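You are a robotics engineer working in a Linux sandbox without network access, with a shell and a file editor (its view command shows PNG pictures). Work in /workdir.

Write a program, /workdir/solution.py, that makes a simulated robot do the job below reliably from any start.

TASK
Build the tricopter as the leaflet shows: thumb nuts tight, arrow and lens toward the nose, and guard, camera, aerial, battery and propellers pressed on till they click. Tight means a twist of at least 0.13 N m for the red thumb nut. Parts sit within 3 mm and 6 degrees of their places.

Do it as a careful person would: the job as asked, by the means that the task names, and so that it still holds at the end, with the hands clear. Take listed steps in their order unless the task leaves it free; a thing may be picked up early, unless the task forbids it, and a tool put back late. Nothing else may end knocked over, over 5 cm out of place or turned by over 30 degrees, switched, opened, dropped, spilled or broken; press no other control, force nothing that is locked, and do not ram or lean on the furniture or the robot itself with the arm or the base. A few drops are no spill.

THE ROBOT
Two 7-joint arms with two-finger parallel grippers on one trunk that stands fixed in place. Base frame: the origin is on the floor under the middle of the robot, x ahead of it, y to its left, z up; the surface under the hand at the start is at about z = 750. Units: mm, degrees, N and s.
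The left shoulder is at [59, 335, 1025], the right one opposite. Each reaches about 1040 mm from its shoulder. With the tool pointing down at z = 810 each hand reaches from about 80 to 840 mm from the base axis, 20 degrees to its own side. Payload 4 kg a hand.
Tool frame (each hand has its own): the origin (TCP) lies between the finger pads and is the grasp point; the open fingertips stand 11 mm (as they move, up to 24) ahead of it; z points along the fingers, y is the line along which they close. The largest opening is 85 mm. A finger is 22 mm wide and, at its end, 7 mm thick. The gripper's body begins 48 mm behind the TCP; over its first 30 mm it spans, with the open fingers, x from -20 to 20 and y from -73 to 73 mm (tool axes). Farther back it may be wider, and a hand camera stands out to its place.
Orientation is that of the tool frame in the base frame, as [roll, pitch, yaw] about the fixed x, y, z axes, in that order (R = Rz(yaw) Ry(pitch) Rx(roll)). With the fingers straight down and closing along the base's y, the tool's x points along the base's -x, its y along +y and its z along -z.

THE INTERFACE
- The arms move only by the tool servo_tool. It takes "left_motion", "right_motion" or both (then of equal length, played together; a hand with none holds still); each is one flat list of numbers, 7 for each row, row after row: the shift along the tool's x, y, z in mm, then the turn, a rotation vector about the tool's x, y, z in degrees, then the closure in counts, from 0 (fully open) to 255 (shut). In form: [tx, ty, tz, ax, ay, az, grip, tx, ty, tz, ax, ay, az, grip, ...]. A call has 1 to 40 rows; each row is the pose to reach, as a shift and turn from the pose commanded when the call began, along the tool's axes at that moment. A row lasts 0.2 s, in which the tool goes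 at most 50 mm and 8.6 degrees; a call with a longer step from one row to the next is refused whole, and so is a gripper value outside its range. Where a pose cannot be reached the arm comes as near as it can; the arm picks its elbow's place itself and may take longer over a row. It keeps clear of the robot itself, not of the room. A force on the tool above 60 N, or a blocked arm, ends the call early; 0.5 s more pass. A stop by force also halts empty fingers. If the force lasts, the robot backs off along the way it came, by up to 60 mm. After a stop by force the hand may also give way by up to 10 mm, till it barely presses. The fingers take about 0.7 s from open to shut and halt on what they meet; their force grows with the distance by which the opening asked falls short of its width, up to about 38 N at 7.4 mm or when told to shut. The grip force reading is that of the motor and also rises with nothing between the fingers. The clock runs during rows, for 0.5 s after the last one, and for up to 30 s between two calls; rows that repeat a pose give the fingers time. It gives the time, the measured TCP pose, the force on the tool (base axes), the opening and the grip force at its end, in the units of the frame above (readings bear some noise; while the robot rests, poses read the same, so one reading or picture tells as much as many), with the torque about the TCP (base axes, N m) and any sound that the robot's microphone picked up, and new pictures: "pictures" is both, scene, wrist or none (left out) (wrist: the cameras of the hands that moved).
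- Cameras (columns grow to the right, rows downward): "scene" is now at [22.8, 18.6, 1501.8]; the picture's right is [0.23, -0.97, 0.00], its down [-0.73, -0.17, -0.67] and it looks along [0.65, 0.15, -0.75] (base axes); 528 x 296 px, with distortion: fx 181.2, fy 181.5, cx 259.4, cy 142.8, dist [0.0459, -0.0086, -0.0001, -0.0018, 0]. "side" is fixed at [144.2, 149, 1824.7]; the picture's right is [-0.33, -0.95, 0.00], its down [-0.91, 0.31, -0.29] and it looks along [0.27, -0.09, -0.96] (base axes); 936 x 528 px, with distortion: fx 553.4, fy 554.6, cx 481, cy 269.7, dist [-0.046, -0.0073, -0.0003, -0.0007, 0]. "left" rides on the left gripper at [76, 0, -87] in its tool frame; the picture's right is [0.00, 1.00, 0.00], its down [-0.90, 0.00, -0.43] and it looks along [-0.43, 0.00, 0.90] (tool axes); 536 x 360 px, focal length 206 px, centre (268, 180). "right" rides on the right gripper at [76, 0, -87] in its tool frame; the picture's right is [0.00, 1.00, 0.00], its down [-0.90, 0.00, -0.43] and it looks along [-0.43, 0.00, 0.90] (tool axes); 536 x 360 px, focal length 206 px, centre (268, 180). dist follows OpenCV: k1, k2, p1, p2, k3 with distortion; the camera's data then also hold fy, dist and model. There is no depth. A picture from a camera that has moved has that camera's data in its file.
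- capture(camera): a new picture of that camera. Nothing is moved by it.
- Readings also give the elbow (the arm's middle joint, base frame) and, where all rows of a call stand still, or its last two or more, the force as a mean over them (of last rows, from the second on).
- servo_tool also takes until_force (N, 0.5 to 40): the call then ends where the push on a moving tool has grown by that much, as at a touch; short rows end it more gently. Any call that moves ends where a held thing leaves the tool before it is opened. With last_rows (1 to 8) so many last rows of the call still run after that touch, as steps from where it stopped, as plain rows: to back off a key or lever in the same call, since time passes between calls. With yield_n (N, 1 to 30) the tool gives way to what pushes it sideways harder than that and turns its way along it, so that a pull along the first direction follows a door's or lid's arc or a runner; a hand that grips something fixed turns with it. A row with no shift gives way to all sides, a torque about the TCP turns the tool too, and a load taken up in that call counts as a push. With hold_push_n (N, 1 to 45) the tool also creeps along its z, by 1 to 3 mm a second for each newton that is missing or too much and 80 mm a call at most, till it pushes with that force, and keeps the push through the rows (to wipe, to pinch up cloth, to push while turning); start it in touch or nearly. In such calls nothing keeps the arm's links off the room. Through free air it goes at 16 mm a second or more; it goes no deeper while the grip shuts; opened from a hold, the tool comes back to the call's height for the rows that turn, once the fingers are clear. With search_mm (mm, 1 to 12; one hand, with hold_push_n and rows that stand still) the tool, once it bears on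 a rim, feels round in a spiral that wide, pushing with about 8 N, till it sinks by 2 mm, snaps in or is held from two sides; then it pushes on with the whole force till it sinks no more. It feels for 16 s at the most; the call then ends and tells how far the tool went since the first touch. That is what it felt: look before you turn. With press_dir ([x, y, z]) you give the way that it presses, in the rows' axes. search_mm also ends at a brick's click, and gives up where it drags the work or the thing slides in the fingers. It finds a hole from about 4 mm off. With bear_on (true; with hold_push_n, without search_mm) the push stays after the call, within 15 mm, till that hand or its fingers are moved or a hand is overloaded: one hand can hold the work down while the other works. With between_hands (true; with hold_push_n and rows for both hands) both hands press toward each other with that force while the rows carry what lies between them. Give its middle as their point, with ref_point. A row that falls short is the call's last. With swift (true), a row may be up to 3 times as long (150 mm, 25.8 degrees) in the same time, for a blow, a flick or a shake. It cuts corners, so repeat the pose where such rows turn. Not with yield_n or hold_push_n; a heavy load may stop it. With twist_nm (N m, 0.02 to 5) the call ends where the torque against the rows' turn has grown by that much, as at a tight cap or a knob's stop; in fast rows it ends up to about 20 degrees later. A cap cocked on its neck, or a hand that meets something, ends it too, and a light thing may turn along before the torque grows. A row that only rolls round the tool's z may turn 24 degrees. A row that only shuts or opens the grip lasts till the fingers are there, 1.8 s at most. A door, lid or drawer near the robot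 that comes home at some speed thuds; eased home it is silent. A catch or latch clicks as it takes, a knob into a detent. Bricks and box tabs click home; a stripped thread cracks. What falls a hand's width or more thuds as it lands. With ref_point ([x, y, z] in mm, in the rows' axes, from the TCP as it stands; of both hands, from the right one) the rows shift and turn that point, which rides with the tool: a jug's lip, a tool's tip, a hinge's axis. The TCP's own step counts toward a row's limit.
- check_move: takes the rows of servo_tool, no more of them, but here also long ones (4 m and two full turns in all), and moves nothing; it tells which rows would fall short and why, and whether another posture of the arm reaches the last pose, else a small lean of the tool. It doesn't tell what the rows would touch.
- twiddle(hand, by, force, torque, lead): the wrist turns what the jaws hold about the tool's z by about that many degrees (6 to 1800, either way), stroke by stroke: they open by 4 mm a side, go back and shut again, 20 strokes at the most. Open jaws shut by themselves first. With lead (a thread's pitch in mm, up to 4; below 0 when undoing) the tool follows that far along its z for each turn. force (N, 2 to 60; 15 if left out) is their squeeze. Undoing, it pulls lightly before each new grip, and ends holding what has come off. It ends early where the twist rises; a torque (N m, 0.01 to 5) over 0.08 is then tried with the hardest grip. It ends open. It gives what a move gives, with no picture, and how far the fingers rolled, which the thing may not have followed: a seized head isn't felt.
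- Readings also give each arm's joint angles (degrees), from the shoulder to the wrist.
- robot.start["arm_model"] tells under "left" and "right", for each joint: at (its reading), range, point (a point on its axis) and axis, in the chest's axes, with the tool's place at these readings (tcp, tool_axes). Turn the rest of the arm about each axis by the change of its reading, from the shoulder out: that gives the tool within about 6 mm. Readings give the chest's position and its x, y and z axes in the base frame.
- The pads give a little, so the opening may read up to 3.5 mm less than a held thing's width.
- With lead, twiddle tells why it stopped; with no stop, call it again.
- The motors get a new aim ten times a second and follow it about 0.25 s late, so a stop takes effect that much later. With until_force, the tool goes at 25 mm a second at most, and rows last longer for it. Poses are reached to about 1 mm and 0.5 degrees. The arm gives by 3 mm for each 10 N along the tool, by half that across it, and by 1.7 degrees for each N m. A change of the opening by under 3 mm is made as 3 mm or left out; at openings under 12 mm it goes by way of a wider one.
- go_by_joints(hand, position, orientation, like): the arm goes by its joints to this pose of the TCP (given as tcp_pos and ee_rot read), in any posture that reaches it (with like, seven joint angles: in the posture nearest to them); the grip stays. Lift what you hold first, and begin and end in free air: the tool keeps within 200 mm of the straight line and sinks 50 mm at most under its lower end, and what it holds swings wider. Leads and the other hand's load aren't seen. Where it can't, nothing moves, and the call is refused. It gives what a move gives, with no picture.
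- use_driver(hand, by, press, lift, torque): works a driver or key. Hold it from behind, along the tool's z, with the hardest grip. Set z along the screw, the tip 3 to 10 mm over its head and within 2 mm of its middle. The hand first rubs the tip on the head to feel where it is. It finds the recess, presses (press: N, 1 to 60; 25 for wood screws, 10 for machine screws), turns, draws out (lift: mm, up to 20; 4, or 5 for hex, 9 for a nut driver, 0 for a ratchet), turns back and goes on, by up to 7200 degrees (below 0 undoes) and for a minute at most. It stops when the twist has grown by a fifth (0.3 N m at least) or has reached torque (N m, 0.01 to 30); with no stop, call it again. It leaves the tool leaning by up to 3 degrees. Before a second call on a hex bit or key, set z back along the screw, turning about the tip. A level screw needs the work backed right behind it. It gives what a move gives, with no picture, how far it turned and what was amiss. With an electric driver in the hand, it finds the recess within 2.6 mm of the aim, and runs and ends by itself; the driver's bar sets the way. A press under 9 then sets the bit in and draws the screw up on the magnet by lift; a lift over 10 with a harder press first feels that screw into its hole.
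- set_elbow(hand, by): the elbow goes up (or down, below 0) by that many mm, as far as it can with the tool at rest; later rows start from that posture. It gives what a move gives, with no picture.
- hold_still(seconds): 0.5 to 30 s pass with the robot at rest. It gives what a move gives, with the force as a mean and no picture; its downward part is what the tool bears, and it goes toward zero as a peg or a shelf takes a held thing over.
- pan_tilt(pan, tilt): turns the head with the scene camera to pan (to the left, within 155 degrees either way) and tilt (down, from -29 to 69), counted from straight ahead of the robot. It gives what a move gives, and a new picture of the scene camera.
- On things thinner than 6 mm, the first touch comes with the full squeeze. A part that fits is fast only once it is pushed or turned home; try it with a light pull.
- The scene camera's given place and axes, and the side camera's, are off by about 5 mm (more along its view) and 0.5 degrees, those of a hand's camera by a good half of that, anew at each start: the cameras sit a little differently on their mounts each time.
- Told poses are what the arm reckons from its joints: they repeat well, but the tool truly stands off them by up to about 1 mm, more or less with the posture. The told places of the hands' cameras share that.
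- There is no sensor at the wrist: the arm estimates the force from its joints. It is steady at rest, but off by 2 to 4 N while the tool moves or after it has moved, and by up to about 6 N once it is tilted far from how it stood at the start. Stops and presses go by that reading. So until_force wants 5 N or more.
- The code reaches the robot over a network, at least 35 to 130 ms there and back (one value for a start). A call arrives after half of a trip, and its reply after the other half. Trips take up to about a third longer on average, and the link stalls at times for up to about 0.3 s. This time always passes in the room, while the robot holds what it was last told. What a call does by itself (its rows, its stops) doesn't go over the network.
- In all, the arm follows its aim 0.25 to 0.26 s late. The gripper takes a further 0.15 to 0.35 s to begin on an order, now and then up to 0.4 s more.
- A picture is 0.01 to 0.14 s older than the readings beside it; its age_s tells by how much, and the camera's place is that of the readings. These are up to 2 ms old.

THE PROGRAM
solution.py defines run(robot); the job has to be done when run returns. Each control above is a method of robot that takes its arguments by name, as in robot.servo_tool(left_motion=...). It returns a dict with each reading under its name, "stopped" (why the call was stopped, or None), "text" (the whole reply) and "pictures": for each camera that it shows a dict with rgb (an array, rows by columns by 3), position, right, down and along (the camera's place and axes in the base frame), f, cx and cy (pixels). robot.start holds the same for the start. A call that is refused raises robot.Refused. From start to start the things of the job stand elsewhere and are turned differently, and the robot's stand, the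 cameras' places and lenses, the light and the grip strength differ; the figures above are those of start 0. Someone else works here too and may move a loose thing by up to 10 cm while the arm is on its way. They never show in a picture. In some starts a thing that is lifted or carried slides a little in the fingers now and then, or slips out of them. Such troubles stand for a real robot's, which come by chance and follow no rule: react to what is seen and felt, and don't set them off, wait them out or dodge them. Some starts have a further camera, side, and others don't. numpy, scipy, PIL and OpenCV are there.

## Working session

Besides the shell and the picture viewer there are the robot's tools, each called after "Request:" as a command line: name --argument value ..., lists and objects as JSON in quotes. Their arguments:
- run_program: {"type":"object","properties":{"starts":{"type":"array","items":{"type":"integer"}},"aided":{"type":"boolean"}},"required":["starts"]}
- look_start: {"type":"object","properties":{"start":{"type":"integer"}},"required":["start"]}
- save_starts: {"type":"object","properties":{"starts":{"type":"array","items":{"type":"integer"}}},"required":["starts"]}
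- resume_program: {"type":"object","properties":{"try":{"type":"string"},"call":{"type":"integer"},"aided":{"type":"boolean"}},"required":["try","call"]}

Start 0 reads:
t: 0.0
left_tcp_pos: [515.6, 171.7, 993.8]
left_ee_rot: [-180.0, 0.1, -180.0]
left_wrist_force: [0.0, 0.0, 0.0]
left_wrist_torque: [0.0, 0.0, 0.0]
left_opening: 85.0
left_gripper_force: 0.0
left_joint angles: [-9.7, 34.2, -49.4, 81.5, 26.1, 76.1, 139.1]
left_elbow: [288.2, 377.1, 1375.9]
right_tcp_pos: [484.3, -246.3, 1061.9]
right_ee_rot: [180.0, 0.1, -180.0]
right_wrist_force: [0.0, 0.0, 0.0]
right_wrist_torque: [0.0, 0.0, 0.0]
right_opening: 85.0
right_gripper_force: 0.1
right_joint angles: [-28.8, 29.6, -65.6, 81.9, 26.9, 85.4, 144.0]
right_elbow: [234.1, -436.1, 1392.9]
chest position: [0.0, -0.1, 1024.9]
chest axes: [[1.0, 0.0004, 0.0], [-0.0004, 1.0, 0.0], [0.0, 0.0, 1.0]]
head pan, tilt: [13.3, 48.2]
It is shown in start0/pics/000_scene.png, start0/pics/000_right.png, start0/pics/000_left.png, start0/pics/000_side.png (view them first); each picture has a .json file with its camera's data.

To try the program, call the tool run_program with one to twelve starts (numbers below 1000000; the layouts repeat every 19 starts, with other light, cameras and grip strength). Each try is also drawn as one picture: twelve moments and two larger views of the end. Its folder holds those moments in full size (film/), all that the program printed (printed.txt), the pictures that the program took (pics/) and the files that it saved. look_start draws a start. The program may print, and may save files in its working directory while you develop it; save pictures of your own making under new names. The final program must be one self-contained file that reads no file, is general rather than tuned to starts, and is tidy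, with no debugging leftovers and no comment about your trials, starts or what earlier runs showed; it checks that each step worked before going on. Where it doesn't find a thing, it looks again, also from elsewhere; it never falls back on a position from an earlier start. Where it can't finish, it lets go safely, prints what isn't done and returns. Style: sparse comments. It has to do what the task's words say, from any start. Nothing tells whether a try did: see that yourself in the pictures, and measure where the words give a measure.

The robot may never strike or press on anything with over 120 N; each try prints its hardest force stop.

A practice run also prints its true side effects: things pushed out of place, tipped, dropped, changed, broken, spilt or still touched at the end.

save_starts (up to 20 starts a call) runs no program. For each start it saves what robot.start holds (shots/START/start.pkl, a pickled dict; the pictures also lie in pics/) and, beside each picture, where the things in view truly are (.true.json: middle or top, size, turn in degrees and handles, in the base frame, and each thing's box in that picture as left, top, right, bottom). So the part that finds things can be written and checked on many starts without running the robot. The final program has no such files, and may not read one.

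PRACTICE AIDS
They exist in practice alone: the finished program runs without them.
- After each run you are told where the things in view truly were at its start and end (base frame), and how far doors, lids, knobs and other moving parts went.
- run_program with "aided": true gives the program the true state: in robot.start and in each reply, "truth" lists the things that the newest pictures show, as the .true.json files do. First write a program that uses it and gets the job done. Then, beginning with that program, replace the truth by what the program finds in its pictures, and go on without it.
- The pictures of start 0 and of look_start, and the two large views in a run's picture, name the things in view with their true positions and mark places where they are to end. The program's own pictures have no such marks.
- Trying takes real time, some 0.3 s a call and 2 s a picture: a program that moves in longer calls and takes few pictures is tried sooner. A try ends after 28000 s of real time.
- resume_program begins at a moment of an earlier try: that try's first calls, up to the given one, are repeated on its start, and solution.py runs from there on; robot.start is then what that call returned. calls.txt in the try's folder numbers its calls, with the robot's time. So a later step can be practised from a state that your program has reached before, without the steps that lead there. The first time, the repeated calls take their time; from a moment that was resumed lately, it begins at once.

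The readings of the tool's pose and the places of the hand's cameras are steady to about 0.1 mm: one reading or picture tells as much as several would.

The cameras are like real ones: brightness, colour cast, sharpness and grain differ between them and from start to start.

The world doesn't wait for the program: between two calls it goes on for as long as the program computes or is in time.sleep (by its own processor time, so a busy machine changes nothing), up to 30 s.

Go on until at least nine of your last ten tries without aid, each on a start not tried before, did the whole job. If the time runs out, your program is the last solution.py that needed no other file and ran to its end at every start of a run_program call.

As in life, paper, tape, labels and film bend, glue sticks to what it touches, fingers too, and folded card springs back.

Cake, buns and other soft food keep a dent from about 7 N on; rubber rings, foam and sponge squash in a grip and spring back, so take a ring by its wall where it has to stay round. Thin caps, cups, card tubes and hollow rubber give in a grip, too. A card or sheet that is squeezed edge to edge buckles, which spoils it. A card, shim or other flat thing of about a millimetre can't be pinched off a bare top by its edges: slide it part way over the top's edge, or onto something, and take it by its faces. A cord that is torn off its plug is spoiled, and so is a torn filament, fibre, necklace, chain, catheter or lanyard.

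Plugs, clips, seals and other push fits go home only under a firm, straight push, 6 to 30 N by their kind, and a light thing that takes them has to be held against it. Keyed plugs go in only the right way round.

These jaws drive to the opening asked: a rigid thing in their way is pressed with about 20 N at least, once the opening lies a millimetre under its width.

```bash
cd /workdir; ls -laR . | head -60; cat start0/pics/*.json; nproc; free -g; python3 -c "import cv2, scipy, numpy; print(cv2.__version__, scipy.__version__, numpy.__version__)"; pip list 2>/dev/null
```

```text
.:
total 16
drwxr-xr-x  4 agent agent 4096 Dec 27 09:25 .
drwxr-xr-x 22 root  root  4096 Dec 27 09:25 ..
drwxr-xr-x  2 agent agent 4096 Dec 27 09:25 pics
drwxr-xr-x  3 agent agent 4096 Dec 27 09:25 start0

./pics:
total 8
drwxr-xr-x 2 agent agent 4096 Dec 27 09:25 .
drwxr-xr-x 4 agent agent 4096 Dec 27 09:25 ..

./start0:
total 12
drwxr-xr-x 3 agent agent 4096 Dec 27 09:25 .
drwxr-xr-x 4 agent agent 4096 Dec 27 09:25 ..
drwxr-xr-x 2 agent agent 4096 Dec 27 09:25 pics

./start0/pics:
total 1592
drwxr-xr-x 2 agent agent   4096 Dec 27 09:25 .
drwxr-xr-x 3 agent agent   4096 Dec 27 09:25 ..
-rw-r--r-- 1 agent agent    192 Jan  1  1970 000_left.json
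-rw-r--r-- 1 agent agent 322977 Jan  1  1970 000_left.png
-rw-r--r-- 1 agent agent    191 Jan  1  1970 000_right.json
-rw-r--r-- 1 agent agent 293618 Jan  1  1970 000_right.png
-rw-r--r-- 1 agent agent    272 Jan  1  1970 000_scene.json
-rw-r--r-- 1 agent agent 261920 Jan  1  1970 000_scene.png
-rw-r--r-- 1 agent agent    275 Jan  1  1970 000_side.json
-rw-r--r-- 1 agent agent 724528 Jan  1  1970 000_side.png
{"position": [439.4, 171.7, 1081.0], "right": [-0.0006, 1.0, -0.0003], "down": [0.9016, 0.0007, 0.4327], "along": [0.4327, -0.0, -0.9016], "f": 206.5, "cx": 268.0, "cy": 180.0, "age_s": 0.048}{"position": [408.1, -246.9, 1148.5], "right": [-0.0003, 1.0, 0.0006], "down": [0.9017, 0.0, 0.4323], "along": [0.4323, 0.0006, -0.9017], "f": 206.5, "cx": 268.0, "cy": 180.0, "age_s": 0.047}{"position": [22.8, 18.6, 1501.8], "right": [0.2308, -0.973, 0.0], "down": [-0.7251, -0.172, -0.6668], "along": [0.6488, 0.1539, -0.7452], "f": 181.2, "cx": 259.4, "cy": 142.8, "fy": 181.5, "dist": [0.0459, -0.0086, -0.0001, -0.0018, 0], "model": "radial", "age_s": 0.051}{"position": [144.2, 149.0, 1824.7], "right": [-0.325, -0.9457, 0.0], "down": [-0.9058, 0.3113, -0.2874], "along": [0.2718, -0.0934, -0.9578], "f": 553.4, "cx": 481.0, "cy": 269.7, "fy": 554.6, "dist": [-0.046, -0.0073, -0.0003, -0.0007, 0], "model": "radial", "age_s": 0.09}2
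               total        used        free      shared  buff/cache   available
Mem:               3           0           3           0           0           3
Swap:              0           0           0
4.12.0 1.16.1 2.3.5
```

View /workdir/start0/pics/000_scene.png

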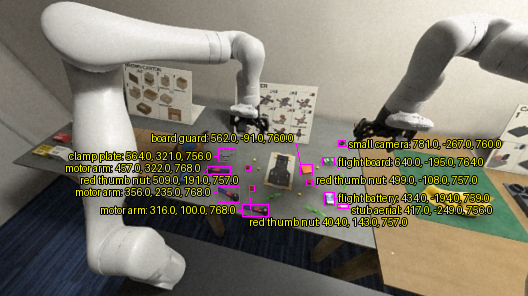

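View /workdir/start0/pics/000_side.png

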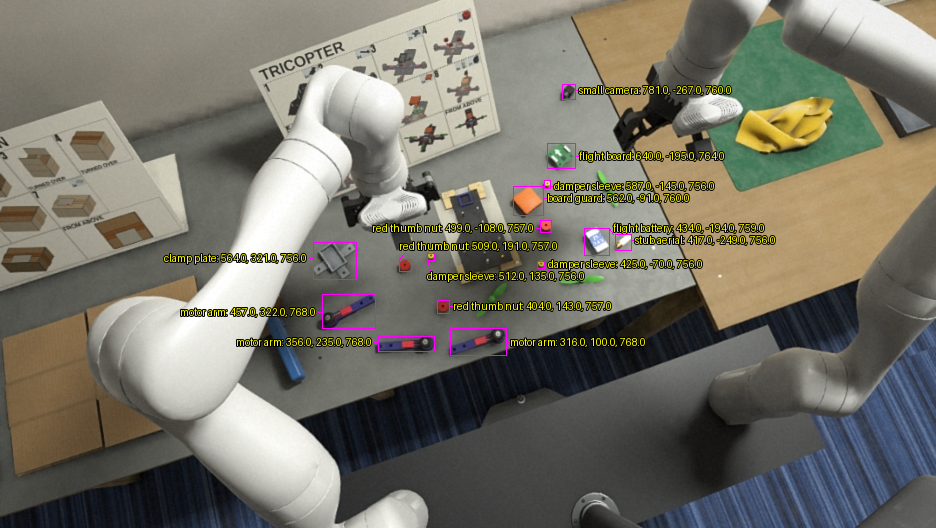

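View /workdir/start0/pics/000_left.png

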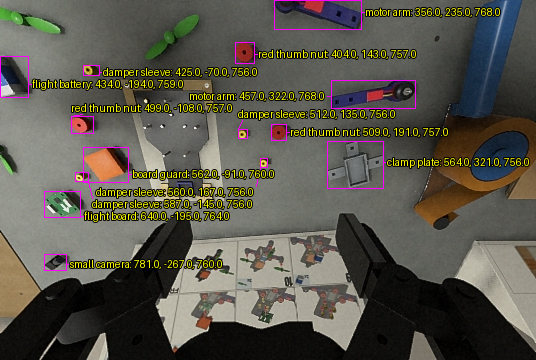

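View /workdir/start0/pics/000_right.png

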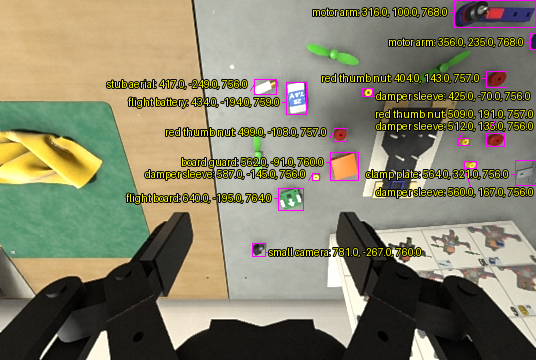

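Request:
save_starts --starts '[0,1,2,3,4,5,6,7,8,9,10,11,12,13,14,15,16,17,18]'

```text
shots/0: start.pkl, pics/000_scene.true.json, pics/000_right.true.json, pics/000_left.true.json, pics/000_side.true.json
shots/1: start.pkl, pics/000_scene.true.json, pics/000_right.true.json, pics/000_left.true.json, pics/000_side.true.json
shots/2: start.pkl, pics/000_scene.true.json, pics/000_right.true.json, pics/000_left.true.json, pics/000_side.true.json
shots/3: start.pkl, pics/000_scene.true.json, pics/000_right.true.json, pics/000_left.true.json, pics/000_side.true.json
shots/4: start.pkl, pics/000_scene.true.json, pics/000_right.true.json, pics/000_left.true.json, pics/000_side.true.json
shots/5: start.pkl, pics/000_scene.true.json, pics/000_right.true.json, pics/000_left.true.json, pics/000_side.true.json
shots/6: start.pkl, pics/000_scene.true.json, pics/000_right.true.json, pics/000_left.true.json, pics/000_side.true.json
shots/7: start.pkl, pics/000_scene.true.json, pics/000_right.true.json, pics/000_left.true.json, pics/000_side.true.json
shots/8: start.pkl, pics/000_scene.true.json, pics/000_right.true.json, pics/000_left.true.json, pics/000_side.true.json
shots/9: start.pkl, pics/000_scene.true.json, pics/000_right.true.json, pics/000_left.true.json, pics/000_side.true.json
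shots/10: start.pkl, pics/000_scene.true.json, pics/000_right.true.json, pics/000_left.true.json, pics/000_side.true.json
shots/11: start.pkl, pics/000_scene.true.json, pics/000_right.true.json, pics/000_left.true.json, pics/000_side.true.json
shots/12: start.pkl, pics/000_scene.true.json, pics/000_right.true.json, pics/000_left.true.json, pics/000_side.true.json
shots/13: start.pkl, pics/000_scene.true.json, pics/000_right.true.json, pics/000_left.true.json, pics/000_side.true.json
shots/14: start.pkl, pics/000_scene.true.json, pics/000_right.true.json, pics/000_left.true.json, pics/000_side.true.json
shots/15: start.pkl, pics/000_scene.true.json, pics/000_right.true.json, pics/000_left.true.json, pics/000_side.true.json
shots/16: start.pkl, pics/000_scene.true.json, pics/000_right.true.json, pics/000_left.true.json, pics/000_side.true.json
shots/17: start.pkl, pics/000_scene.true.json, pics/000_right.true.json, pics/000_left.true.json, pics/000_side.true.json
shots/18: start.pkl, pics/000_scene.true.json, pics/000_right.true.json, pics/000_left.true.json, pics/000_side.true.json
```

```bash
cd /workdir; ls shots/0 shots/0/pics; cat shots/0/pics/000_side.true.json; echo; python3 -c "
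import pickle
d=pickle.load(open('shots/0/start.pkl','rb'))
for k,v in d.items():
    if k=='pictures':
        for c,p in v.items():
            print(c,{a:(b if a!='rgb' else b.shape) for a,b in p.items()})
    else: print(k,':',v)
"
```

```text
shots/0:
pics
start.pkl

shots/0/pics:
000_left.json
000_left.png
000_left.true.json
000_right.json
000_right.png
000_right.true.json
000_scene.json
000_scene.png
000_scene.true.json
000_side.json
000_side.png
000_side.true.json
{"time_s": 0.0, "things": [{"name": "motor arm", "centre": [356.0, 235.0, 768.0], "size": [108.0, 29.0, 37.0], "yaw": -105.0, "tilt": 0, "foot_top_z": [750.0, 787.0], "box": [378, 336, 434, 351]}, {"name": "motor arm", "centre": [316.0, 100.0, 768.0], "size": [108.0, 29.0, 37.0], "yaw": -91.0, "tilt": 0, "foot_top_z": [750.0, 787.0], "box": [450, 328, 506, 355]}, {"name": "motor arm", "centre": [457.0, 322.0, 768.0], "size": [108.0, 29.0, 37.0], "yaw": 100.0, "tilt": 0, "foot_top_z": [750.0, 787.0], "box": [322, 294, 375, 328]}, {"name": "clamp plate", "centre": [564.0, 321.0, 756.0], "size": [92.0, 76.0, 12.0], "yaw": -72.0, "tilt": 0, "foot_top_z": [750.0, 762.0], "box": [313, 242, 356, 279]}, {"name": "damper sleeve", "centre": [560.0, 167.0, 756.0], "size": [12.0, 12.0, 12.0], "yaw": 154.0, "tilt": 0, "foot_top_z": [750.0, 762.0]}, {"name": "damper sleeve", "centre": [425.0, -70.0, 756.0], "size": [12.0, 12.0, 12.0], "yaw": 84.0, "tilt": 0, "foot_top_z": [750.0, 762.0], "box": [537, 261, 544, 268]}, {"name": "damper sleeve", "centre": [512.0, 135.0, 756.0], "size": [12.0, 12.0, 12.0], "yaw": 149.0, "tilt": 0, "foot_top_z": [750.0, 762.0], "box": [427, 253, 434, 260]}, {"name": "damper sleeve", "centre": [587.0, -145.0, 756.0], "size": [12.0, 12.0, 12.0], "yaw": -114.0, "tilt": 0, "foot_top_z": [750.0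, 762.0], "box": [544, 180, 550, 188]}, {"name": "flight board", "centre": [640.0, -195.0, 764.0], "size": [42.0, 42.0, 8.0], "yaw": -69.0, "tilt": 0, "foot_top_z": [760.0, 768.0], "box": [547, 143, 575, 168]}, {"name": "red thumb nut", "centre": [509.0, 191.0, 757.0], "size": [23.0, 23.0, 15.0], "yaw": 151.0, "tilt": 0, "foot_top_z": [750.0, 765.0], "box": [399, 259, 411, 271]}, {"name": "red thumb nut", "centre": [499.0, -108.0, 757.0], "size": [23.0, 23.0, 15.0], "yaw": -54.0, "tilt": 0, "foot_top_z": [750.0, 765.0], "box": [540, 220, 551, 232]}, {"name": "red thumb nut", "centre": [404.0, 143.0, 757.0], "size": [23.0, 23.0, 15.0], "yaw": -135.0, "tilt": 0, "foot_top_z": [750.0, 765.0], "box": [437, 300, 449, 313]}, {"name": "board guard", "centre": [562.0, -91.0, 760.0], "size": [45.0, 45.0, 20.0], "yaw": -70.0, "tilt": 0, "foot_top_z": [750.0, 770.0], "box": [513, 186, 543, 215]}, {"name": "small camera", "centre": [781.0, -267.0, 760.0], "size": [19.0, 28.0, 20.0], "yaw": 31.0, "tilt": 0, "foot_top_z": [750.0, 770.0], "box": [562, 84, 575, 99]}, {"name": "flight battery", "centre": [434.0, -194.0, 759.0], "size": [28.0, 48.0, 19.0], "yaw": -80.0, "tilt": 0, "foot_top_z": [750.0, 769.0], "box": [584, 228, 609, 255]}, {"name": "stub aerial", "centre": [417.0, -249.0, 756.0], "size": [13.0, 13.0, 37.0], "yaw": -68.0, "tilt": 90, "foot_top_z": [750.0, 763.0], "box": [615, 234, 631, 250]}]}
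stopped : None
text : t: 0.0
left_tcp_pos: [515.6, 171.7, 993.8]
left_ee_rot: [-180.0, 0.1, -180.0]
left_wrist_force: [0.0, 0.0, 0.0]
left_wrist_torque: [0.0, 0.0, 0.0]
left_opening: 85.0
left_gripper_force: 0.0
left_joint angles: [-9.7, 34.2, -49.4, 81.5, 26.1, 76.1, 139.1]
left_elbow: [288.2, 377.1, 1375.9]
right_tcp_pos: [484.3, -246.3, 1061.9]
right_ee_rot: [180.0, 0.1, -180.0]
right_wrist_force: [0.0, 0.0, 0.0]
right_wrist_torque: [0.0, 0.0, 0.0]
right_opening: 85.0
right_gripper_force: 0.1
right_joint angles: [-28.8, 29.6, -65.6, 81.9, 26.9, 85.4, 144.0]
right_elbow: [234.1, -436.1, 1392.9]
chest position: [0.0, -0.1, 1024.9]
chest axes: [[1.0, 0.0004, 0.0], [-0.0004, 1.0, 0.0], [0.0, 0.0, 1.0]]
head pan, tilt: [13.3, 48.2]
t : 0.0
left_tcp_pos : [515.6, 171.7, 993.8]
left_ee_rot : [-180.0, 0.1, -180.0]
left_wrist_force : [0.0, 0.0, 0.0]
left_wrist_torque : [0.0, 0.0, 0.0]
left_opening : 85.0
left_gripper_force : 0.0
left_joint angles : [-9.7, 34.2, -49.4, 81.5, 26.1, 76.1, 139.1]
left_elbow : [288.2, 377.1, 1375.9]
right_tcp_pos : [484.3, -246.3, 1061.9]
right_ee_rot : [180.0, 0.1, -180.0]
right_wrist_force : [0.0, 0.0, 0.0]
right_wrist_torque : [0.0, 0.0, 0.0]
right_opening : 85.0
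right_gripper_force : 0.1
right_joint angles : [-28.8, 29.6, -65.6, 81.9, 26.9, 85.4, 144.0]
right_elbow : [234.1, -436.1, 1392.9]
chest position : [0.0, -0.1, 1024.9]
chest axes : [[1.0, 0.0004, 0.0], [-0.0004, 1.0, 0.0], [0.0, 0.0, 1.0]]
head pan, tilt : [13.3, 48.2]
scene {'position': array([  22.8,   18.6, 1501.8]), 'right': array([ 0.2308, -0.973 ,  0.    ]), 'down': array([-0.7251, -0.172 , -0.6668]), 'along': array([ 0.6488,  0.1539, -0.7452]), 'f': 181.2, 'cx': 259.4, 'cy': 142.8, 'fy': 181.5, 'dist': array([ 0.0459, -0.0086, -0.0001, -0.0018,  0.    ]), 'model': 'radial', 'age_s': 0.051, 'rgb': (296, 528, 3)}
right {'position': array([ 408.1, -246.9, 1148.5]), 'right': array([-3.e-04,  1.e+00,  6.e-04]), 'down': array([0.9017, 0.    , 0.4323]), 'along': array([ 4.323e-01,  6.000e-04, -9.017e-01]), 'f': 206.5, 'cx': 268.0, 'cy': 180.0, 'age_s': 0.047, 'rgb': (360, 536, 3)}
left {'position': array([ 439.4,  171.7, 1081. ]), 'right': array([-6.e-04,  1.e+00, -3.e-04]), 'down': array([9.016e-01, 7.000e-04, 4.327e-01]), 'along': array([ 0.4327, -0.    , -0.9016]), 'f': 206.5, 'cx': 268.0, 'cy': 180.0, 'age_s': 0.048, 'rgb': (360, 536, 3)}
side {'position': array([ 144.2,  149. , 1824.7]), 'right': array([-0.325 , -0.9457,  0.    ]), 'down': array([-0.9058,  0.3113, -0.2874]), 'along': array([ 0.2718, -0.0934, -0.9578]), 'f': 553.4, 'cx': 481.0, 'cy': 269.7, 'fy': 554.6, 'dist': array([-0.046 , -0.0073, -0.0003, -0.0007,  0.    ]), 'model': 'radial', 'age_s': 0.09, 'rgb': (528, 936, 3)}
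arm_model : {'left': {'at': [-9.72, 34.17, -49.37, 81.46, 26.08, 76.07, 139.12], 'range': [[-175.0, 175.0], [-126.0, 126.0], [-175.0, 175.0], [2.0, 145.0], [-175.0, 175.0], [-117.0, 117.0], [-175.0, 175.0]], 'point': [[60.0, 330.0, -128.4], [59.1, 335.3, 0.0], [174.5, 361.5, 174.1], [287.7, 376.7, 350.8], [437.5, 239.4, 303.7], [515.1, 171.9, 278.4], [515.3, 171.7, 111.0]], 'axis': [[0.0, 0.0, -1.0], [-0.1688, 0.9857, 0.0], [0.5537, 0.0948, 0.8273], [0.509, 0.7478, -0.4263], [0.734, -0.6358, -0.2389], [0.6549, 0.7557, 0.0007], [0.0019, -0.0007, -1.0]], 'slides': [False, False, False, False, False, False, False], 'tcp': [515.6, 171.6, -31.1], 'tool_axes': [[-1.0, 0.0005, -0.0019], [0.0005, 1.0, -0.0007], [0.0019, -0.0007, -1.0]]}, 'right': {'at': [-28.81, 29.65, -65.63, 81.89, 26.91, 85.36, 143.99], 'range': [[-175.0, 175.0], [-126.0, 126.0], [-175.0, 175.0], [2.0, 145.0], [-175.0, 175.0], [-117.0, 117.0], [-175.0, 175.0]], 'point': [[60.0, -330.0, -128.4], [57.4, -334.7, 0.0], [145.5, -390.4, 182.8], [233.5, -435.9, 368.6], [398.6, -309.1, 354.9], [483.9, -246.9, 346.4], [484.1, -246.7, 179.0]], 'axis': [[0.0, 0.0, 1.0], [0.4819, 0.8762, 0.0], [-0.4334, 0.2384, -0.8691], [-0.4948, 0.7431, 0.4506], [-0.8068, -0.5854, 0.0795], [-0.5873, 0.8093, -0.0006], [-0.0016, -0.0004, 1.0]], 'slides': [False, False, False, False, False, False, False], 'tcp': [484.3, -246.7, 36.9], 'tool_axes': [[-1.0, 0.0006, -0.0016], [0.0006, 1.0, 0.0004], [0.0016, 0.0004, -1.0]]}}
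```

```bash
cd /workdir; cat > ls_truth.py <<'E'
import json,glob,pickle
for s in range(19):
    th={}
    for f in glob.glob(f'shots/{s}/pics/*.true.json'):
        for t in json.load(open(f))['things']:
            th[(t['name'],tuple(t['centre']))]=t
    d=pickle.load(open(f'shots/{s}/start.pkl','rb'))
    print('---',s,list(d['pictures']),d['left_tcp_pos'],d['left_ee_rot'],d['right_tcp_pos'],d['right_ee_rot'],d['chest position'],d['head pan, tilt'], {c:(p['rgb'].shape,p['f']) for c,p in d['pictures'].items()})
    for k in sorted(th):
        t=th[k]; print('  ',t['name'],t['centre'],t['size'],t['yaw'],t['tilt'],t['foot_top_z'],{a:b for a,b in t.items() if a not in('name','centre','size','yaw','tilt','foot_top_z','box')} or '')
E
python3 ls_truth.py > truth.txt; head -120 truth.txt; grep -e --- truth.txt
```

```text
--- 0 ['scene', 'right', 'left', 'side'] [515.6, 171.7, 993.8] [-180.0, 0.1, -180.0] [484.3, -246.3, 1061.9] [180.0, 0.1, -180.0] [0.0, -0.1, 1024.9] [13.3, 48.2] {'scene': ((296, 528, 3), 181.2), 'right': ((360, 536, 3), 206.5), 'left': ((360, 536, 3), 206.5), 'side': ((528, 936, 3), 553.4)}
   board guard [562.0, -91.0, 760.0] [45.0, 45.0, 20.0] -70.0 0 [750.0, 770.0] 
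   clamp plate [564.0, 321.0, 756.0] [92.0, 76.0, 12.0] -72.0 0 [750.0, 762.0] 
   damper sleeve [425.0, -70.0, 756.0] [12.0, 12.0, 12.0] 84.0 0 [750.0, 762.0] 
   damper sleeve [512.0, 135.0, 756.0] [12.0, 12.0, 12.0] 149.0 0 [750.0, 762.0] 
   damper sleeve [560.0, 167.0, 756.0] [12.0, 12.0, 12.0] 154.0 0 [750.0, 762.0] 
   damper sleeve [587.0, -145.0, 756.0] [12.0, 12.0, 12.0] -114.0 0 [750.0, 762.0] 
   flight battery [434.0, -194.0, 759.0] [28.0, 48.0, 19.0] -80.0 0 [750.0, 769.0] 
   flight board [640.0, -195.0, 764.0] [42.0, 42.0, 8.0] -69.0 0 [760.0, 768.0] 
   motor arm [316.0, 100.0, 768.0] [108.0, 29.0, 37.0] -91.0 0 [750.0, 787.0] 
   motor arm [356.0, 235.0, 768.0] [108.0, 29.0, 37.0] -105.0 0 [750.0, 787.0] 
   motor arm [457.0, 322.0, 768.0] [108.0, 29.0, 37.0] 100.0 0 [750.0, 787.0] 
   red thumb nut [404.0, 143.0, 757.0] [23.0, 23.0, 15.0] -135.0 0 [750.0, 765.0] 
   red thumb nut [499.0, -108.0, 757.0] [23.0, 23.0, 15.0] -54.0 0 [750.0, 765.0] 
   red thumb nut [509.0, 191.0, 757.0] [23.0, 23.0, 15.0] 151.0 0 [750.0, 765.0] 
   small camera [781.0, -267.0, 760.0] [19.0, 28.0, 20.0] 31.0 0 [750.0, 770.0] 
   stub aerial [417.0, -249.0, 756.0] [13.0, 13.0, 37.0] -68.0 90 [750.0, 763.0] 
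--- 1 ['scene', 'right', 'left', 'side'] [416.0, 196.8, 1082.1] [-180.0, 0.0, -179.9] [473.8, -266.5, 1011.4] [-180.0, 0.1, -180.0] [-0.0, -0.1, 1024.7] [-2.6, 57.5] {'scene': ((296, 528, 3), 228.3), 'right': ((360, 536, 3), 206.5), 'left': ((360, 536, 3), 206.5), 'side': ((528, 936, 3), 577.0)}
   board guard [339.0, -234.0, 760.0] [45.0, 45.0, 20.0] 101.0 0 [750.0, 770.0] 
   clamp plate [723.0, 319.0, 756.0] [92.0, 76.0, 12.0] 162.0 0 [750.0, 762.0] 
   damper sleeve [390.0, -95.0, 756.0] [12.0, 12.0, 12.0] 48.0 0 [750.0, 762.0] 
   damper sleeve [516.0, -73.0, 756.0] [12.0, 12.0, 12.0] -101.0 0 [750.0, 762.0] 
   damper sleeve [543.0, -112.0, 756.0] [12.0, 12.0, 12.0] 155.0 0 [750.0, 762.0] 
   damper sleeve [624.0, 129.0, 756.0] [12.0, 12.0, 12.0] 61.0 0 [750.0, 762.0] 
   flight battery [412.0, -309.0, 759.0] [28.0, 48.0, 19.0] -75.0 0 [750.0, 769.0] 
   flight board [522.0, -212.0, 764.0] [42.0, 42.0, 8.0] -55.0 0 [760.0, 768.0] 
   motor arm [369.0, 281.0, 768.0] [108.0, 29.0, 37.0] -54.0 0 [750.0, 787.0] 
   motor arm [508.0, 141.0, 768.0] [108.0, 29.0, 37.0] -146.0 0 [750.0, 787.0] 
   motor arm [557.0, 274.0, 768.0] [108.0, 29.0, 37.0] -108.0 0 [750.0, 787.0] 
   red thumb nut [381.0, 10.0, 757.0] [23.0, 23.0, 15.0] 19.0 0 [750.0, 765.0] 
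   red thumb nut [417.0, 153.0, 757.0] [23.0, 23.0, 15.0] -177.0 0 [750.0, 765.0] 
   red thumb nut [676.0, 131.0, 757.0] [23.0, 23.0, 15.0] -131.0 0 [750.0, 765.0] 
   small camera [591.0, -281.0, 760.0] [19.0, 28.0, 20.0] -115.0 0 [750.0, 770.0] 
   stub aerial [567.0, -68.0, 756.0] [13.0, 13.0, 37.0] 178.0 90 [750.0, 763.0] 
--- 2 ['scene', 'right', 'left', 'side'] [501.2, 209.5, 1021.0] [-180.0, 0.0, 179.9] [505.7, -199.0, 1048.3] [-180.0, 0.0, -180.0] [-0.0, 0.0, 1024.7] [0.6, 54.0] {'scene': ((296, 528, 3), 215.5), 'right': ((360, 536, 3), 206.5), 'left': ((360, 536, 3), 206.5), 'side': ((528, 936, 3), 591.5)}
   board guard [649.0, -208.0, 760.0] [45.0, 45.0, 20.0] 176.0 0 [750.0, 770.0] 
   clamp plate [607.0, 363.0, 756.0] [92.0, 76.0, 12.0] 180.0 0 [750.0, 762.0] 
   damper sleeve [457.0, 8.0, 756.0] [12.0, 12.0, 12.0] 167.0 0 [750.0, 762.0] 
   damper sleeve [602.0, 268.0, 756.0] [12.0, 12.0, 12.0] -66.0 0 [750.0, 762.0] 
   damper sleeve [711.0, -124.0, 756.0] [12.0, 12.0, 12.0] 140.0 0 [750.0, 762.0] 
   damper sleeve [719.0, -196.0, 756.0] [12.0, 12.0, 12.0] 25.0 0 [750.0, 762.0] 
   flight battery [564.0, -129.0, 759.0] [28.0, 48.0, 19.0] -79.0 0 [750.0, 769.0] 
   flight board [651.0, -85.0, 764.0] [42.0, 42.0, 8.0] -110.0 0 [760.0, 768.0] 
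   motor arm [413.0, 197.0, 768.0] [108.0, 29.0, 37.0] -18.0 0 [750.0, 787.0] 
   motor arm [487.0, 314.0, 768.0] [108.0, 29.0, 37.0] -73.0 0 [750.0, 787.0] 
   motor arm [547.0, 185.0, 768.0] [108.0, 29.0, 37.0] 173.0 0 [750.0, 787.0] 
   red thumb nut [418.0, 318.0, 757.0] [23.0, 23.0, 15.0] -101.0 0 [750.0, 765.0] 
   red thumb nut [681.0, 259.0, 757.0] [23.0, 23.0, 15.0] -113.0 0 [750.0, 765.0] 
   red thumb nut [694.0, 356.0, 757.0] [23.0, 23.0, 15.0] 141.0 0 [750.0, 765.0] 
   small camera [808.0, -249.0, 760.0] [19.0, 28.0, 20.0] 123.0 0 [750.0, 770.0] 
   stub aerial [636.0, -11.0, 756.0] [13.0, 13.0, 37.0] 82.0 90 [750.0, 763.0] 
--- 3 ['scene', 'right', 'left', 'side'] [442.5, 126.2, 1041.1] [180.0, 0.0, -179.8] [489.5, -236.6, 1034.9] [-180.0, 0.1, -180.0] [-0.1, 0.0, 1024.8] [7.6, 55.4] {'scene': ((296, 528, 3), 205.7), 'right': ((360, 536, 3), 206.5), 'left': ((360, 536, 3), 206.5), 'side': ((528, 936, 3), 501.4)}
   board guard [413.0, -218.0, 760.0] [45.0, 45.0, 20.0] 130.0 0 [750.0, 770.0] 
   clamp plate [704.0, 353.0, 756.0] [92.0, 76.0, 12.0] -14.0 0 [750.0, 762.0] 
   damper sleeve [418.0, 127.0, 756.0] [12.0, 12.0, 12.0] 157.0 0 [750.0, 762.0] 
   damper sleeve [459.0, -105.0, 756.0] [12.0, 12.0, 12.0] 176.0 0 [750.0, 762.0] 
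   damper sleeve [660.0, -20.0, 756.0] [12.0, 12.0, 12.0] -125.0 0 [750.0, 762.0] 
   damper sleeve [710.0, 7.0, 756.0] [12.0, 12.0, 12.0] 131.0 0 [750.0, 762.0] 
   flight battery [739.0, -298.0, 759.0] [28.0, 48.0, 19.0] -162.0 0 [750.0, 769.0] 
   flight board [680.0, -70.0, 764.0] [42.0, 42.0, 8.0] -91.0 0 [760.0, 768.0] 
   motor arm [410.0, 317.0, 768.0] [108.0, 29.0, 37.0] 149.0 0 [750.0, 787.0] 
   motor arm [449.0, 2.0, 768.0] [108.0, 29.0, 37.0] -65.0 0 [750.0, 787.0] 
   motor arm [614.0, 195.0, 768.0] [108.0, 29.0, 37.0] 171.0 0 [750.0, 787.0] 
   red thumb nut [434.0, 177.0, 757.0] [23.0, 23.0, 15.0] -45.0 0 [750.0, 765.0] 
   red thumb nut [635.0, 250.0, 757.0] [23.0, 23.0, 15.0] -57.0 0 [750.0, 765.0] 
   red thumb nut [703.0, 275.0, 757.0] [23.0, 23.0, 15.0] -75.0 0 [750.0, 765.0] 
   small camera [584.0, -134.0, 760.0] [19.0, 28.0, 20.0] -63.0 0 [750.0, 770.0] 
   stub aerial [377.0, -133.0, 756.0] [13.0, 13.0, 37.0] -3.0 90 [750.0, 763.0] 
--- 4 ['scene', 'right', 'left', 'side'] [487.4, 240.7, 1058.7] [-180.0, 0.0, -180.0] [428.0, -168.8, 1060.4] [-180.0, 0.0, 180.0] [-0.0, 0.0, 1024.9] [7.2, 54.5] {'scene': ((296, 528, 3), 214.6), 'right': ((360, 536, 3), 206.5), 'left': ((360, 536, 3), 206.5), 'side': ((528, 936, 3), 537.4)}
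   board guard [515.0, -47.0, 760.0] [45.0, 45.0, 20.0] -24.0 0 [750.0, 770.0] 
   clamp plate [636.0, 370.0, 756.0] [92.0, 76.0, 12.0] 67.0 0 [750.0, 762.0] 
   damper sleeve [637.0, 155.0, 756.0] [12.0, 12.0, 12.0] 67.0 0 [750.0, 762.0] 
   damper sleeve [662.0, -262.0, 756.0] [12.0, 12.0, 12.0] -105.0 0 [750.0, 762.0] 
   damper sleeve [698.0, 179.0, 756.0] [12.0, 12.0, 12.0] -129.0 0 [750.0, 762.0] 
   damper sleeve [743.0, -214.0, 756.0] [12.0, 12.0, 12.0] 144.0 0 [750.0, 762.0] 
   flight battery [428.0, -39.0, 759.0] [28.0, 48.0, 19.0] 72.0 0 [750.0, 769.0] 
   flight board [745.0, -94.0, 764.0] [42.0, 42.0, 8.0] -103.0 0 [760.0, 768.0] 
   motor arm [412.0, 89.0, 768.0] [108.0, 29.0, 37.0] 52.0 0 [750.0, 787.0] 
   motor arm [422.0, 258.0, 768.0] [108.0, 29.0, 37.0] 163.0 0 [750.0, 787.0] 
   motor arm [534.0, 236.0, 768.0] [108.0, 29.0, 37.0] 91.0 0 [750.0, 787.0] 
   red thumb nut [403.0, 382.0, 757.0] [23.0, 23.0, 15.0] 139.0 0 [750.0, 765.0] 
   red thumb nut [493.0, 406.0, 757.0] [23.0, 23.0, 15.0] 171.0 0 [750.0, 765.0] 
   red thumb nut [627.0, 245.0, 757.0] [23.0, 23.0, 15.0] -118.0 0 [750.0, 765.0] 
   small camera [699.0, -30.0, 760.0] [19.0, 28.0, 20.0] -104.0 0 [750.0, 770.0] 
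   stub aerial [698.0, -188.0, 756.0] [13.0, 13.0, 37.0] 91.0 90 [750.0, 763.0] 
--- 5 ['scene', 'right', 'left', 'side'] [494.4, 225.3, 999.0] [180.0, 0.0, -180.0] [494.0, -225.7, 1018.8] [179.8, 0.0, 180.0] [0.0, -0.0, 1024.7] [25.0, 60.0] {'scene': ((296, 528, 3), 212.1), 'right': ((360, 536, 3), 206.5), 'left': ((360, 536, 3), 206.5), 'side': ((528, 936, 3), 619.0)}
   board guard [577.0, -136.0, 760.0] [45.0, 45.0, 20.0] 155.0 0 [750.0, 770.0] 
   clamp plate [662.0, 234.0, 756.0] [92.0, 76.0, 12.0] 90.0 0 [750.0, 762.0] 
   damper sleeve [602.0, -61.0, 756.0] [12.0, 12.0, 12.0] -95.0 0 [750.0, 762.0] 
   damper sleeve [630.0, -167.0, 756.0] [12.0, 12.0, 12.0] -90.0 0 [750.0, 762.0] 
   damper sleeve [671.0, -166.0, 756.0] [12.0, 12.0, 12.0] -166.0 0 [750.0, 762.0] 
   damper sleeve [773.0, 2.0, 756.0] [12.0, 12.0, 12.0] 171.0 0 [750.0, 762.0] 
   flight battery [783.0, -188.0, 759.0] [28.0, 48.0, 19.0] 24.0 0 [750.0, 769.0] 
   flight board [662.0, -80.0, 764.0] [42.0, 42.0, 8.0] -71.0 0 [760.0, 768.0] 
   motor arm [459.0, 189.0, 768.0] [108.0, 29.0, 37.0] -165.0 0 [750.0, 787.0] 
   motor arm [472.0, 367.0, 768.0] [108.0, 29.0, 37.0] -136.0 0 [750.0, 787.0] 
   motor arm [562.0, 334.0, 768.0] [108.0, 29.0, 37.0] -77.0 0 [750.0, 787.0] 
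   red thumb nut [565.0, 191.0, 757.0] [23.0, 23.0, 15.0] -83.0 0 [750.0, 765.0] 
   red thumb nut [701.0, 0.0, 757.0] [23.0, 23.0, 15.0] -93.0 0 [750.0, 765.0] 
   red thumb nut [758.0, 247.0, 757.0] [23.0, 23.0, 15.0] 177.0 0 [750.0, 765.0] 
   small camera [465.0, -112.0, 760.0] [19.0, 28.0, 20.0] -54.0 0 [750.0, 770.0] 
   stub aerial [777.0, -66.0, 756.0] [13.0, 13.0, 37.0] -3.0 90 [750.0, 763.0] 
--- 6 ['scene', 'right', 'left', 'side'] [541.5, 45.0, 1088.3] [180.0, 0.0, 180.0] [479.0, -404.8, 996.5] [179.9, 0.0, -180.0] [0.1, -0.0, 1024.9] [4.4, 55.2] {'scene': ((296, 528, 3), 214.6), 'right': ((360, 536, 3), 206.5), 'left': ((360, 536, 3), 206.5), 'side': ((528, 936, 3), 691.7)}
   board guard [539.0, -234.0, 760.0] [45.0, 45.0, 20.0] 58.0 0 [750.0, 770.0] 
   clamp plate [682.0, 262.0, 756.0] [92.0, 76.0, 12.0] -169.0 0 [750.0, 762.0] 
   damper sleeve [360.0, -91.0, 756.0] [12.0, 12.0, 12.0] 98.0 0 [750.0, 762.0] 
   damper sleeve [458.0, -295.0, 756.0] [12.0, 12.0, 12.0] 56.0 0 [750.0, 762.0] 
   damper sleeve [506.0, -169.0, 756.0] [12.0, 12.0, 12.0] 99.0 0 [750.0, 762.0] 
   damper sleeve [582.0, -302.0, 756.0] [12.0, 12.0, 12.0] 6.0 0 [750.0, 762.0] 
   flight battery [729.0, -23.0, 759.0] [28.0, 48.0, 19.0] -179.0 0 [750.0, 769.0] 
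   flight board [673.0, -159.0, 764.0] [42.0, 42.0, 8.0] -51.0 0 [760.0, 768.0] 
   motor arm [405.0, 236.0, 768.0] [108.0, 29.0, 37.0] -114.0 0 [750.0, 787.0] 
   motor arm [479.0, 265.0, 768.0] [108.0, 29.0, 37.0] -92.0 0 [750.0, 787.0] 
   motor arm [607.0, 134.0, 768.0] [108.0, 29.0, 37.0] 97.0 0 [750.0, 787.0] 
   red thumb nut [418.0, 88.0, 757.0] [23.0, 23.0, 15.0] 126.0 0 [750.0, 765.0] 
   red thumb nut [543.0, 111.0, 757.0] [23.0, 23.0, 15.0] 178.0 0 [750.0, 765.0] 
   red thumb nut [694.0, 109.0, 757.0] [23.0, 23.0, 15.0] -135.0 0 [750.0, 765.0] 
   small camera [442.0, -68.0, 760.0] [19.0, 28.0, 20.0] -16.0 0 [750.0, 770.0] 
   stub aerial [392.0, -176.0, 756.0] [13.0, 13.0, 37.0] -71.0 90 [750.0, 763.0] 
--- 7 ['scene', 'right', 'left', 'side'] [500.4, 211.7, 1013.7] [180.0, 0.0, 180.0] [508.2, -193.0, 1021.5] [180.0, 0.0, 180.0] [-0.1, -0.0, 1024.8] [15.2, 55.1] {'scene': ((296, 528, 3), 215.9), 'right': ((360, 536, 3), 206.5), 'left': ((360, 536, 3), 206.5), 'side': ((528, 936, 3), 627.5)}
--- 0 ['scene', 'right', 'left', 'side'] [515.6, 171.7, 993.8] [-180.0, 0.1, -180.0] [484.3, -246.3, 1061.9] [180.0, 0.1, -180.0] [0.0, -0.1, 1024.9] [13.3, 48.2] {'scene': ((296, 528, 3), 181.2), 'right': ((360, 536, 3), 206.5), 'left': ((360, 536, 3), 206.5), 'side': ((528, 936, 3), 553.4)}
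--- 1 ['scene', 'right', 'left', 'side'] [416.0, 196.8, 1082.1] [-180.0, 0.0, -179.9] [473.8, -266.5, 1011.4] [-180.0, 0.1, -180.0] [-0.0, -0.1, 1024.7] [-2.6, 57.5] {'scene': ((296, 528, 3), 228.3), 'right': ((360, 536, 3), 206.5), 'left': ((360, 536, 3), 206.5), 'side': ((528, 936, 3), 577.0)}
--- 2 ['scene', 'right', 'left', 'side'] [501.2, 209.5, 1021.0] [-180.0, 0.0, 179.9] [505.7, -199.0, 1048.3] [-180.0, 0.0, -180.0] [-0.0, 0.0, 1024.7] [0.6, 54.0] {'scene': ((296, 528, 3), 215.5), 'right': ((360, 536, 3), 206.5), 'left': ((360, 536, 3), 206.5), 'side': ((528, 936, 3), 591.5)}
--- 3 ['scene', 'right', 'left', 'side'] [442.5, 126.2, 1041.1] [180.0, 0.0, -179.8] [489.5, -236.6, 1034.9] [-180.0, 0.1, -180.0] [-0.1, 0.0, 1024.8] [7.6, 55.4] {'scene': ((296, 528, 3), 205.7), 'right': ((360, 536, 3), 206.5), 'left': ((360, 536, 3), 206.5), 'side': ((528, 936, 3), 501.4)}
--- 4 ['scene', 'right', 'left', 'side'] [487.4, 240.7, 1058.7] [-180.0, 0.0, -180.0] [428.0, -168.8, 1060.4] [-180.0, 0.0, 180.0] [-0.0, 0.0, 1024.9] [7.2, 54.5] {'scene': ((296, 528, 3), 214.6), 'right': ((360, 536, 3), 206.5), 'left': ((360, 536, 3), 206.5), 'side': ((528, 936, 3), 537.4)}
--- 5 ['scene', 'right', 'left', 'side'] [494.4, 225.3, 999.0] [180.0, 0.0, -180.0] [494.0, -225.7, 1018.8] [179.8, 0.0, 180.0] [0.0, -0.0, 1024.7] [25.0, 60.0] {'scene': ((296, 528, 3), 212.1), 'right': ((360, 536, 3), 206.5), 'left': ((360, 536, 3), 206.5), 'side': ((528, 936, 3), 619.0)}
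--- 6 ['scene', 'right', 'left', 'side'] [541.5, 45.0, 1088.3] [180.0, 0.0, 180.0] [479.0, -404.8, 996.5] [179.9, 0.0, -180.0] [0.1, -0.0, 1024.9] [4.4, 55.2] {'scene': ((296, 528, 3), 214.6), 'right': ((360, 536, 3), 206.5), 'left': ((360, 536, 3), 206.5), 'side': ((528, 936, 3), 691.7)}
--- 7 ['scene', 'right', 'left', 'side'] [500.4, 211.7, 1013.7] [180.0, 0.0, 180.0] [508.2, -193.0, 1021.5] [180.0, 0.0, 180.0] [-0.1, -0.0, 1024.8] [15.2, 55.1] {'scene': ((296, 528, 3), 215.9), 'right': ((360, 536, 3), 206.5), 'left': ((360, 536, 3), 206.5), 'side': ((528, 936, 3), 627.5)}
--- 8 ['scene', 'right', 'left', 'side'] [426.0, 172.9, 1073.6] [180.0, 0.0, 180.0] [497.9, -219.1, 1014.7] [-180.0, 0.1, -180.0] [0.1, 0.1, 1024.8] [0.9, 54.3] {'scene': ((296, 528, 3), 184.7), 'right': ((360, 536, 3), 206.5), 'left': ((360, 536, 3), 206.5), 'side': ((528, 936, 3), 532.7)}
--- 9 ['scene', 'right', 'left', 'side'] [529.1, 123.3, 1015.5] [-180.0, 0.0, -180.0] [497.6, -412.4, 1071.2] [-179.9, 0.0, -179.7] [-0.0, -0.0, 1024.8] [2.8, 53.7] {'scene': ((296, 528, 3), 192.5), 'right': ((360, 536, 3), 206.5), 'left': ((360, 536, 3), 206.5), 'side': ((528, 936, 3), 479.0)}
--- 10 ['scene', 'right', 'left', 'side'] [528.1, 129.1, 1007.1] [180.0, 0.0, -179.9] [466.6, -278.7, 1059.1] [180.0, 0.0, 180.0] [0.1, -0.1, 1025.0] [-2.4, 54.9] {'scene': ((296, 528, 3), 251.4), 'right': ((360, 536, 3), 206.5), 'left': ((360, 536, 3), 206.5), 'side': ((528, 936, 3), 517.9)}
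--- 11 ['scene', 'right', 'left', 'side'] [525.7, 137.3, 984.3] [180.0, 0.0, 180.0] [500.9, -326.5, 1019.1] [-180.0, 0.0, 179.9] [0.1, -0.3, 1024.7] [0.7, 54.6] {'scene': ((296, 528, 3), 246.2), 'right': ((360, 536, 3), 206.5), 'left': ((360, 536, 3), 206.5), 'side': ((528, 936, 3), 555.7)}
--- 12 ['scene', 'right', 'left', 'side'] [513.2, 178.1, 1023.6] [180.0, 0.0, -179.9] [483.7, -248.4, 1039.9] [180.0, 0.1, -179.9] [-0.1, -0.1, 1024.8] [5.0, 54.9] {'scene': ((296, 528, 3), 186.4), 'right': ((360, 536, 3), 206.5), 'left': ((360, 536, 3), 206.5), 'side': ((528, 936, 3), 549.9)}
--- 13 ['scene', 'right', 'left', 'side'] [480.6, 253.4, 1084.7] [180.0, 0.0, 179.9] [441.8, -126.5, 1084.8] [179.9, 0.0, 179.8] [-0.1, -0.0, 1024.8] [8.2, 53.9] {'scene': ((296, 528, 3), 205.3), 'right': ((360, 536, 3), 206.5), 'left': ((360, 536, 3), 206.5), 'side': ((528, 936, 3), 519.7)}
--- 14 ['scene', 'right', 'left', 'side'] [540.3, 58.9, 1079.1] [180.0, 0.0, -180.0] [485.4, -396.3, 1043.8] [-179.9, -0.1, -179.9] [0.1, -0.3, 1024.8] [-5.7, 54.2] {'scene': ((296, 528, 3), 209.9), 'right': ((360, 536, 3), 206.5), 'left': ((360, 536, 3), 206.5), 'side': ((528, 936, 3), 629.3)}
--- 15 ['scene', 'right', 'left', 'side'] [486.9, 241.2, 1051.3] [180.0, 0.0, 180.0] [514.8, -296.7, 1011.3] [-180.0, 0.1, 180.0] [0.2, -0.2, 1024.7] [25.4, 48.5] {'scene': ((296, 528, 3), 214.2), 'right': ((360, 536, 3), 206.5), 'left': ((360, 536, 3), 206.5), 'side': ((528, 936, 3), 554.2)}
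--- 16 ['scene', 'right', 'left', 'side'] [502.2, 207.9, 1057.3] [179.9, -0.1, -179.8] [476.5, -261.3, 1081.2] [179.9, 0.1, 180.0] [-0.1, -0.1, 1024.7] [10.0, 53.0] {'scene': ((296, 528, 3), 247.5), 'right': ((360, 536, 3), 206.5), 'left': ((360, 536, 3), 206.5), 'side': ((528, 936, 3), 542.2)}
--- 17 ['scene', 'right', 'left', 'side'] [515.6, 171.2, 1041.9] [180.0, 0.0, -180.0] [492.1, -232.2, 1002.3] [179.9, 0.1, 179.6] [-0.0, -0.1, 1024.7] [-8.5, 54.2] {'scene': ((296, 528, 3), 191.4), 'right': ((360, 536, 3), 206.5), 'left': ((360, 536, 3), 206.5), 'side': ((528, 936, 3), 482.5)}
--- 18 ['scene', 'right', 'left', 'side'] [527.1, 132.9, 1011.9] [180.0, 0.0, -179.9] [458.5, -291.9, 1059.5] [-180.0, 0.0, 180.0] [-0.1, -0.0, 1024.7] [-5.5, 54.3] {'scene': ((296, 528, 3), 230.5), 'right': ((360, 536, 3), 206.5), 'left': ((360, 536, 3), 206.5), 'side': ((528, 936, 3), 557.8)}
```

```bash
cd /workdir; python3 -c "
import cv2,numpy as np
ims=[cv2.imread(f'shots/{s}/pics/000_side.png') for s in range(19)]
for k in range(5):
    a=[cv2.resize(i,(936,528)) for i in ims[4*k:4*k+4]]
    while len(a)<4:a.append(a[0]*0)
    cv2.imwrite(f'/tmp/m{k}.png',np.vstack([np.hstack(a[:2]),np.hstack(a[2:])]))
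"
```

```text
(no output)
```

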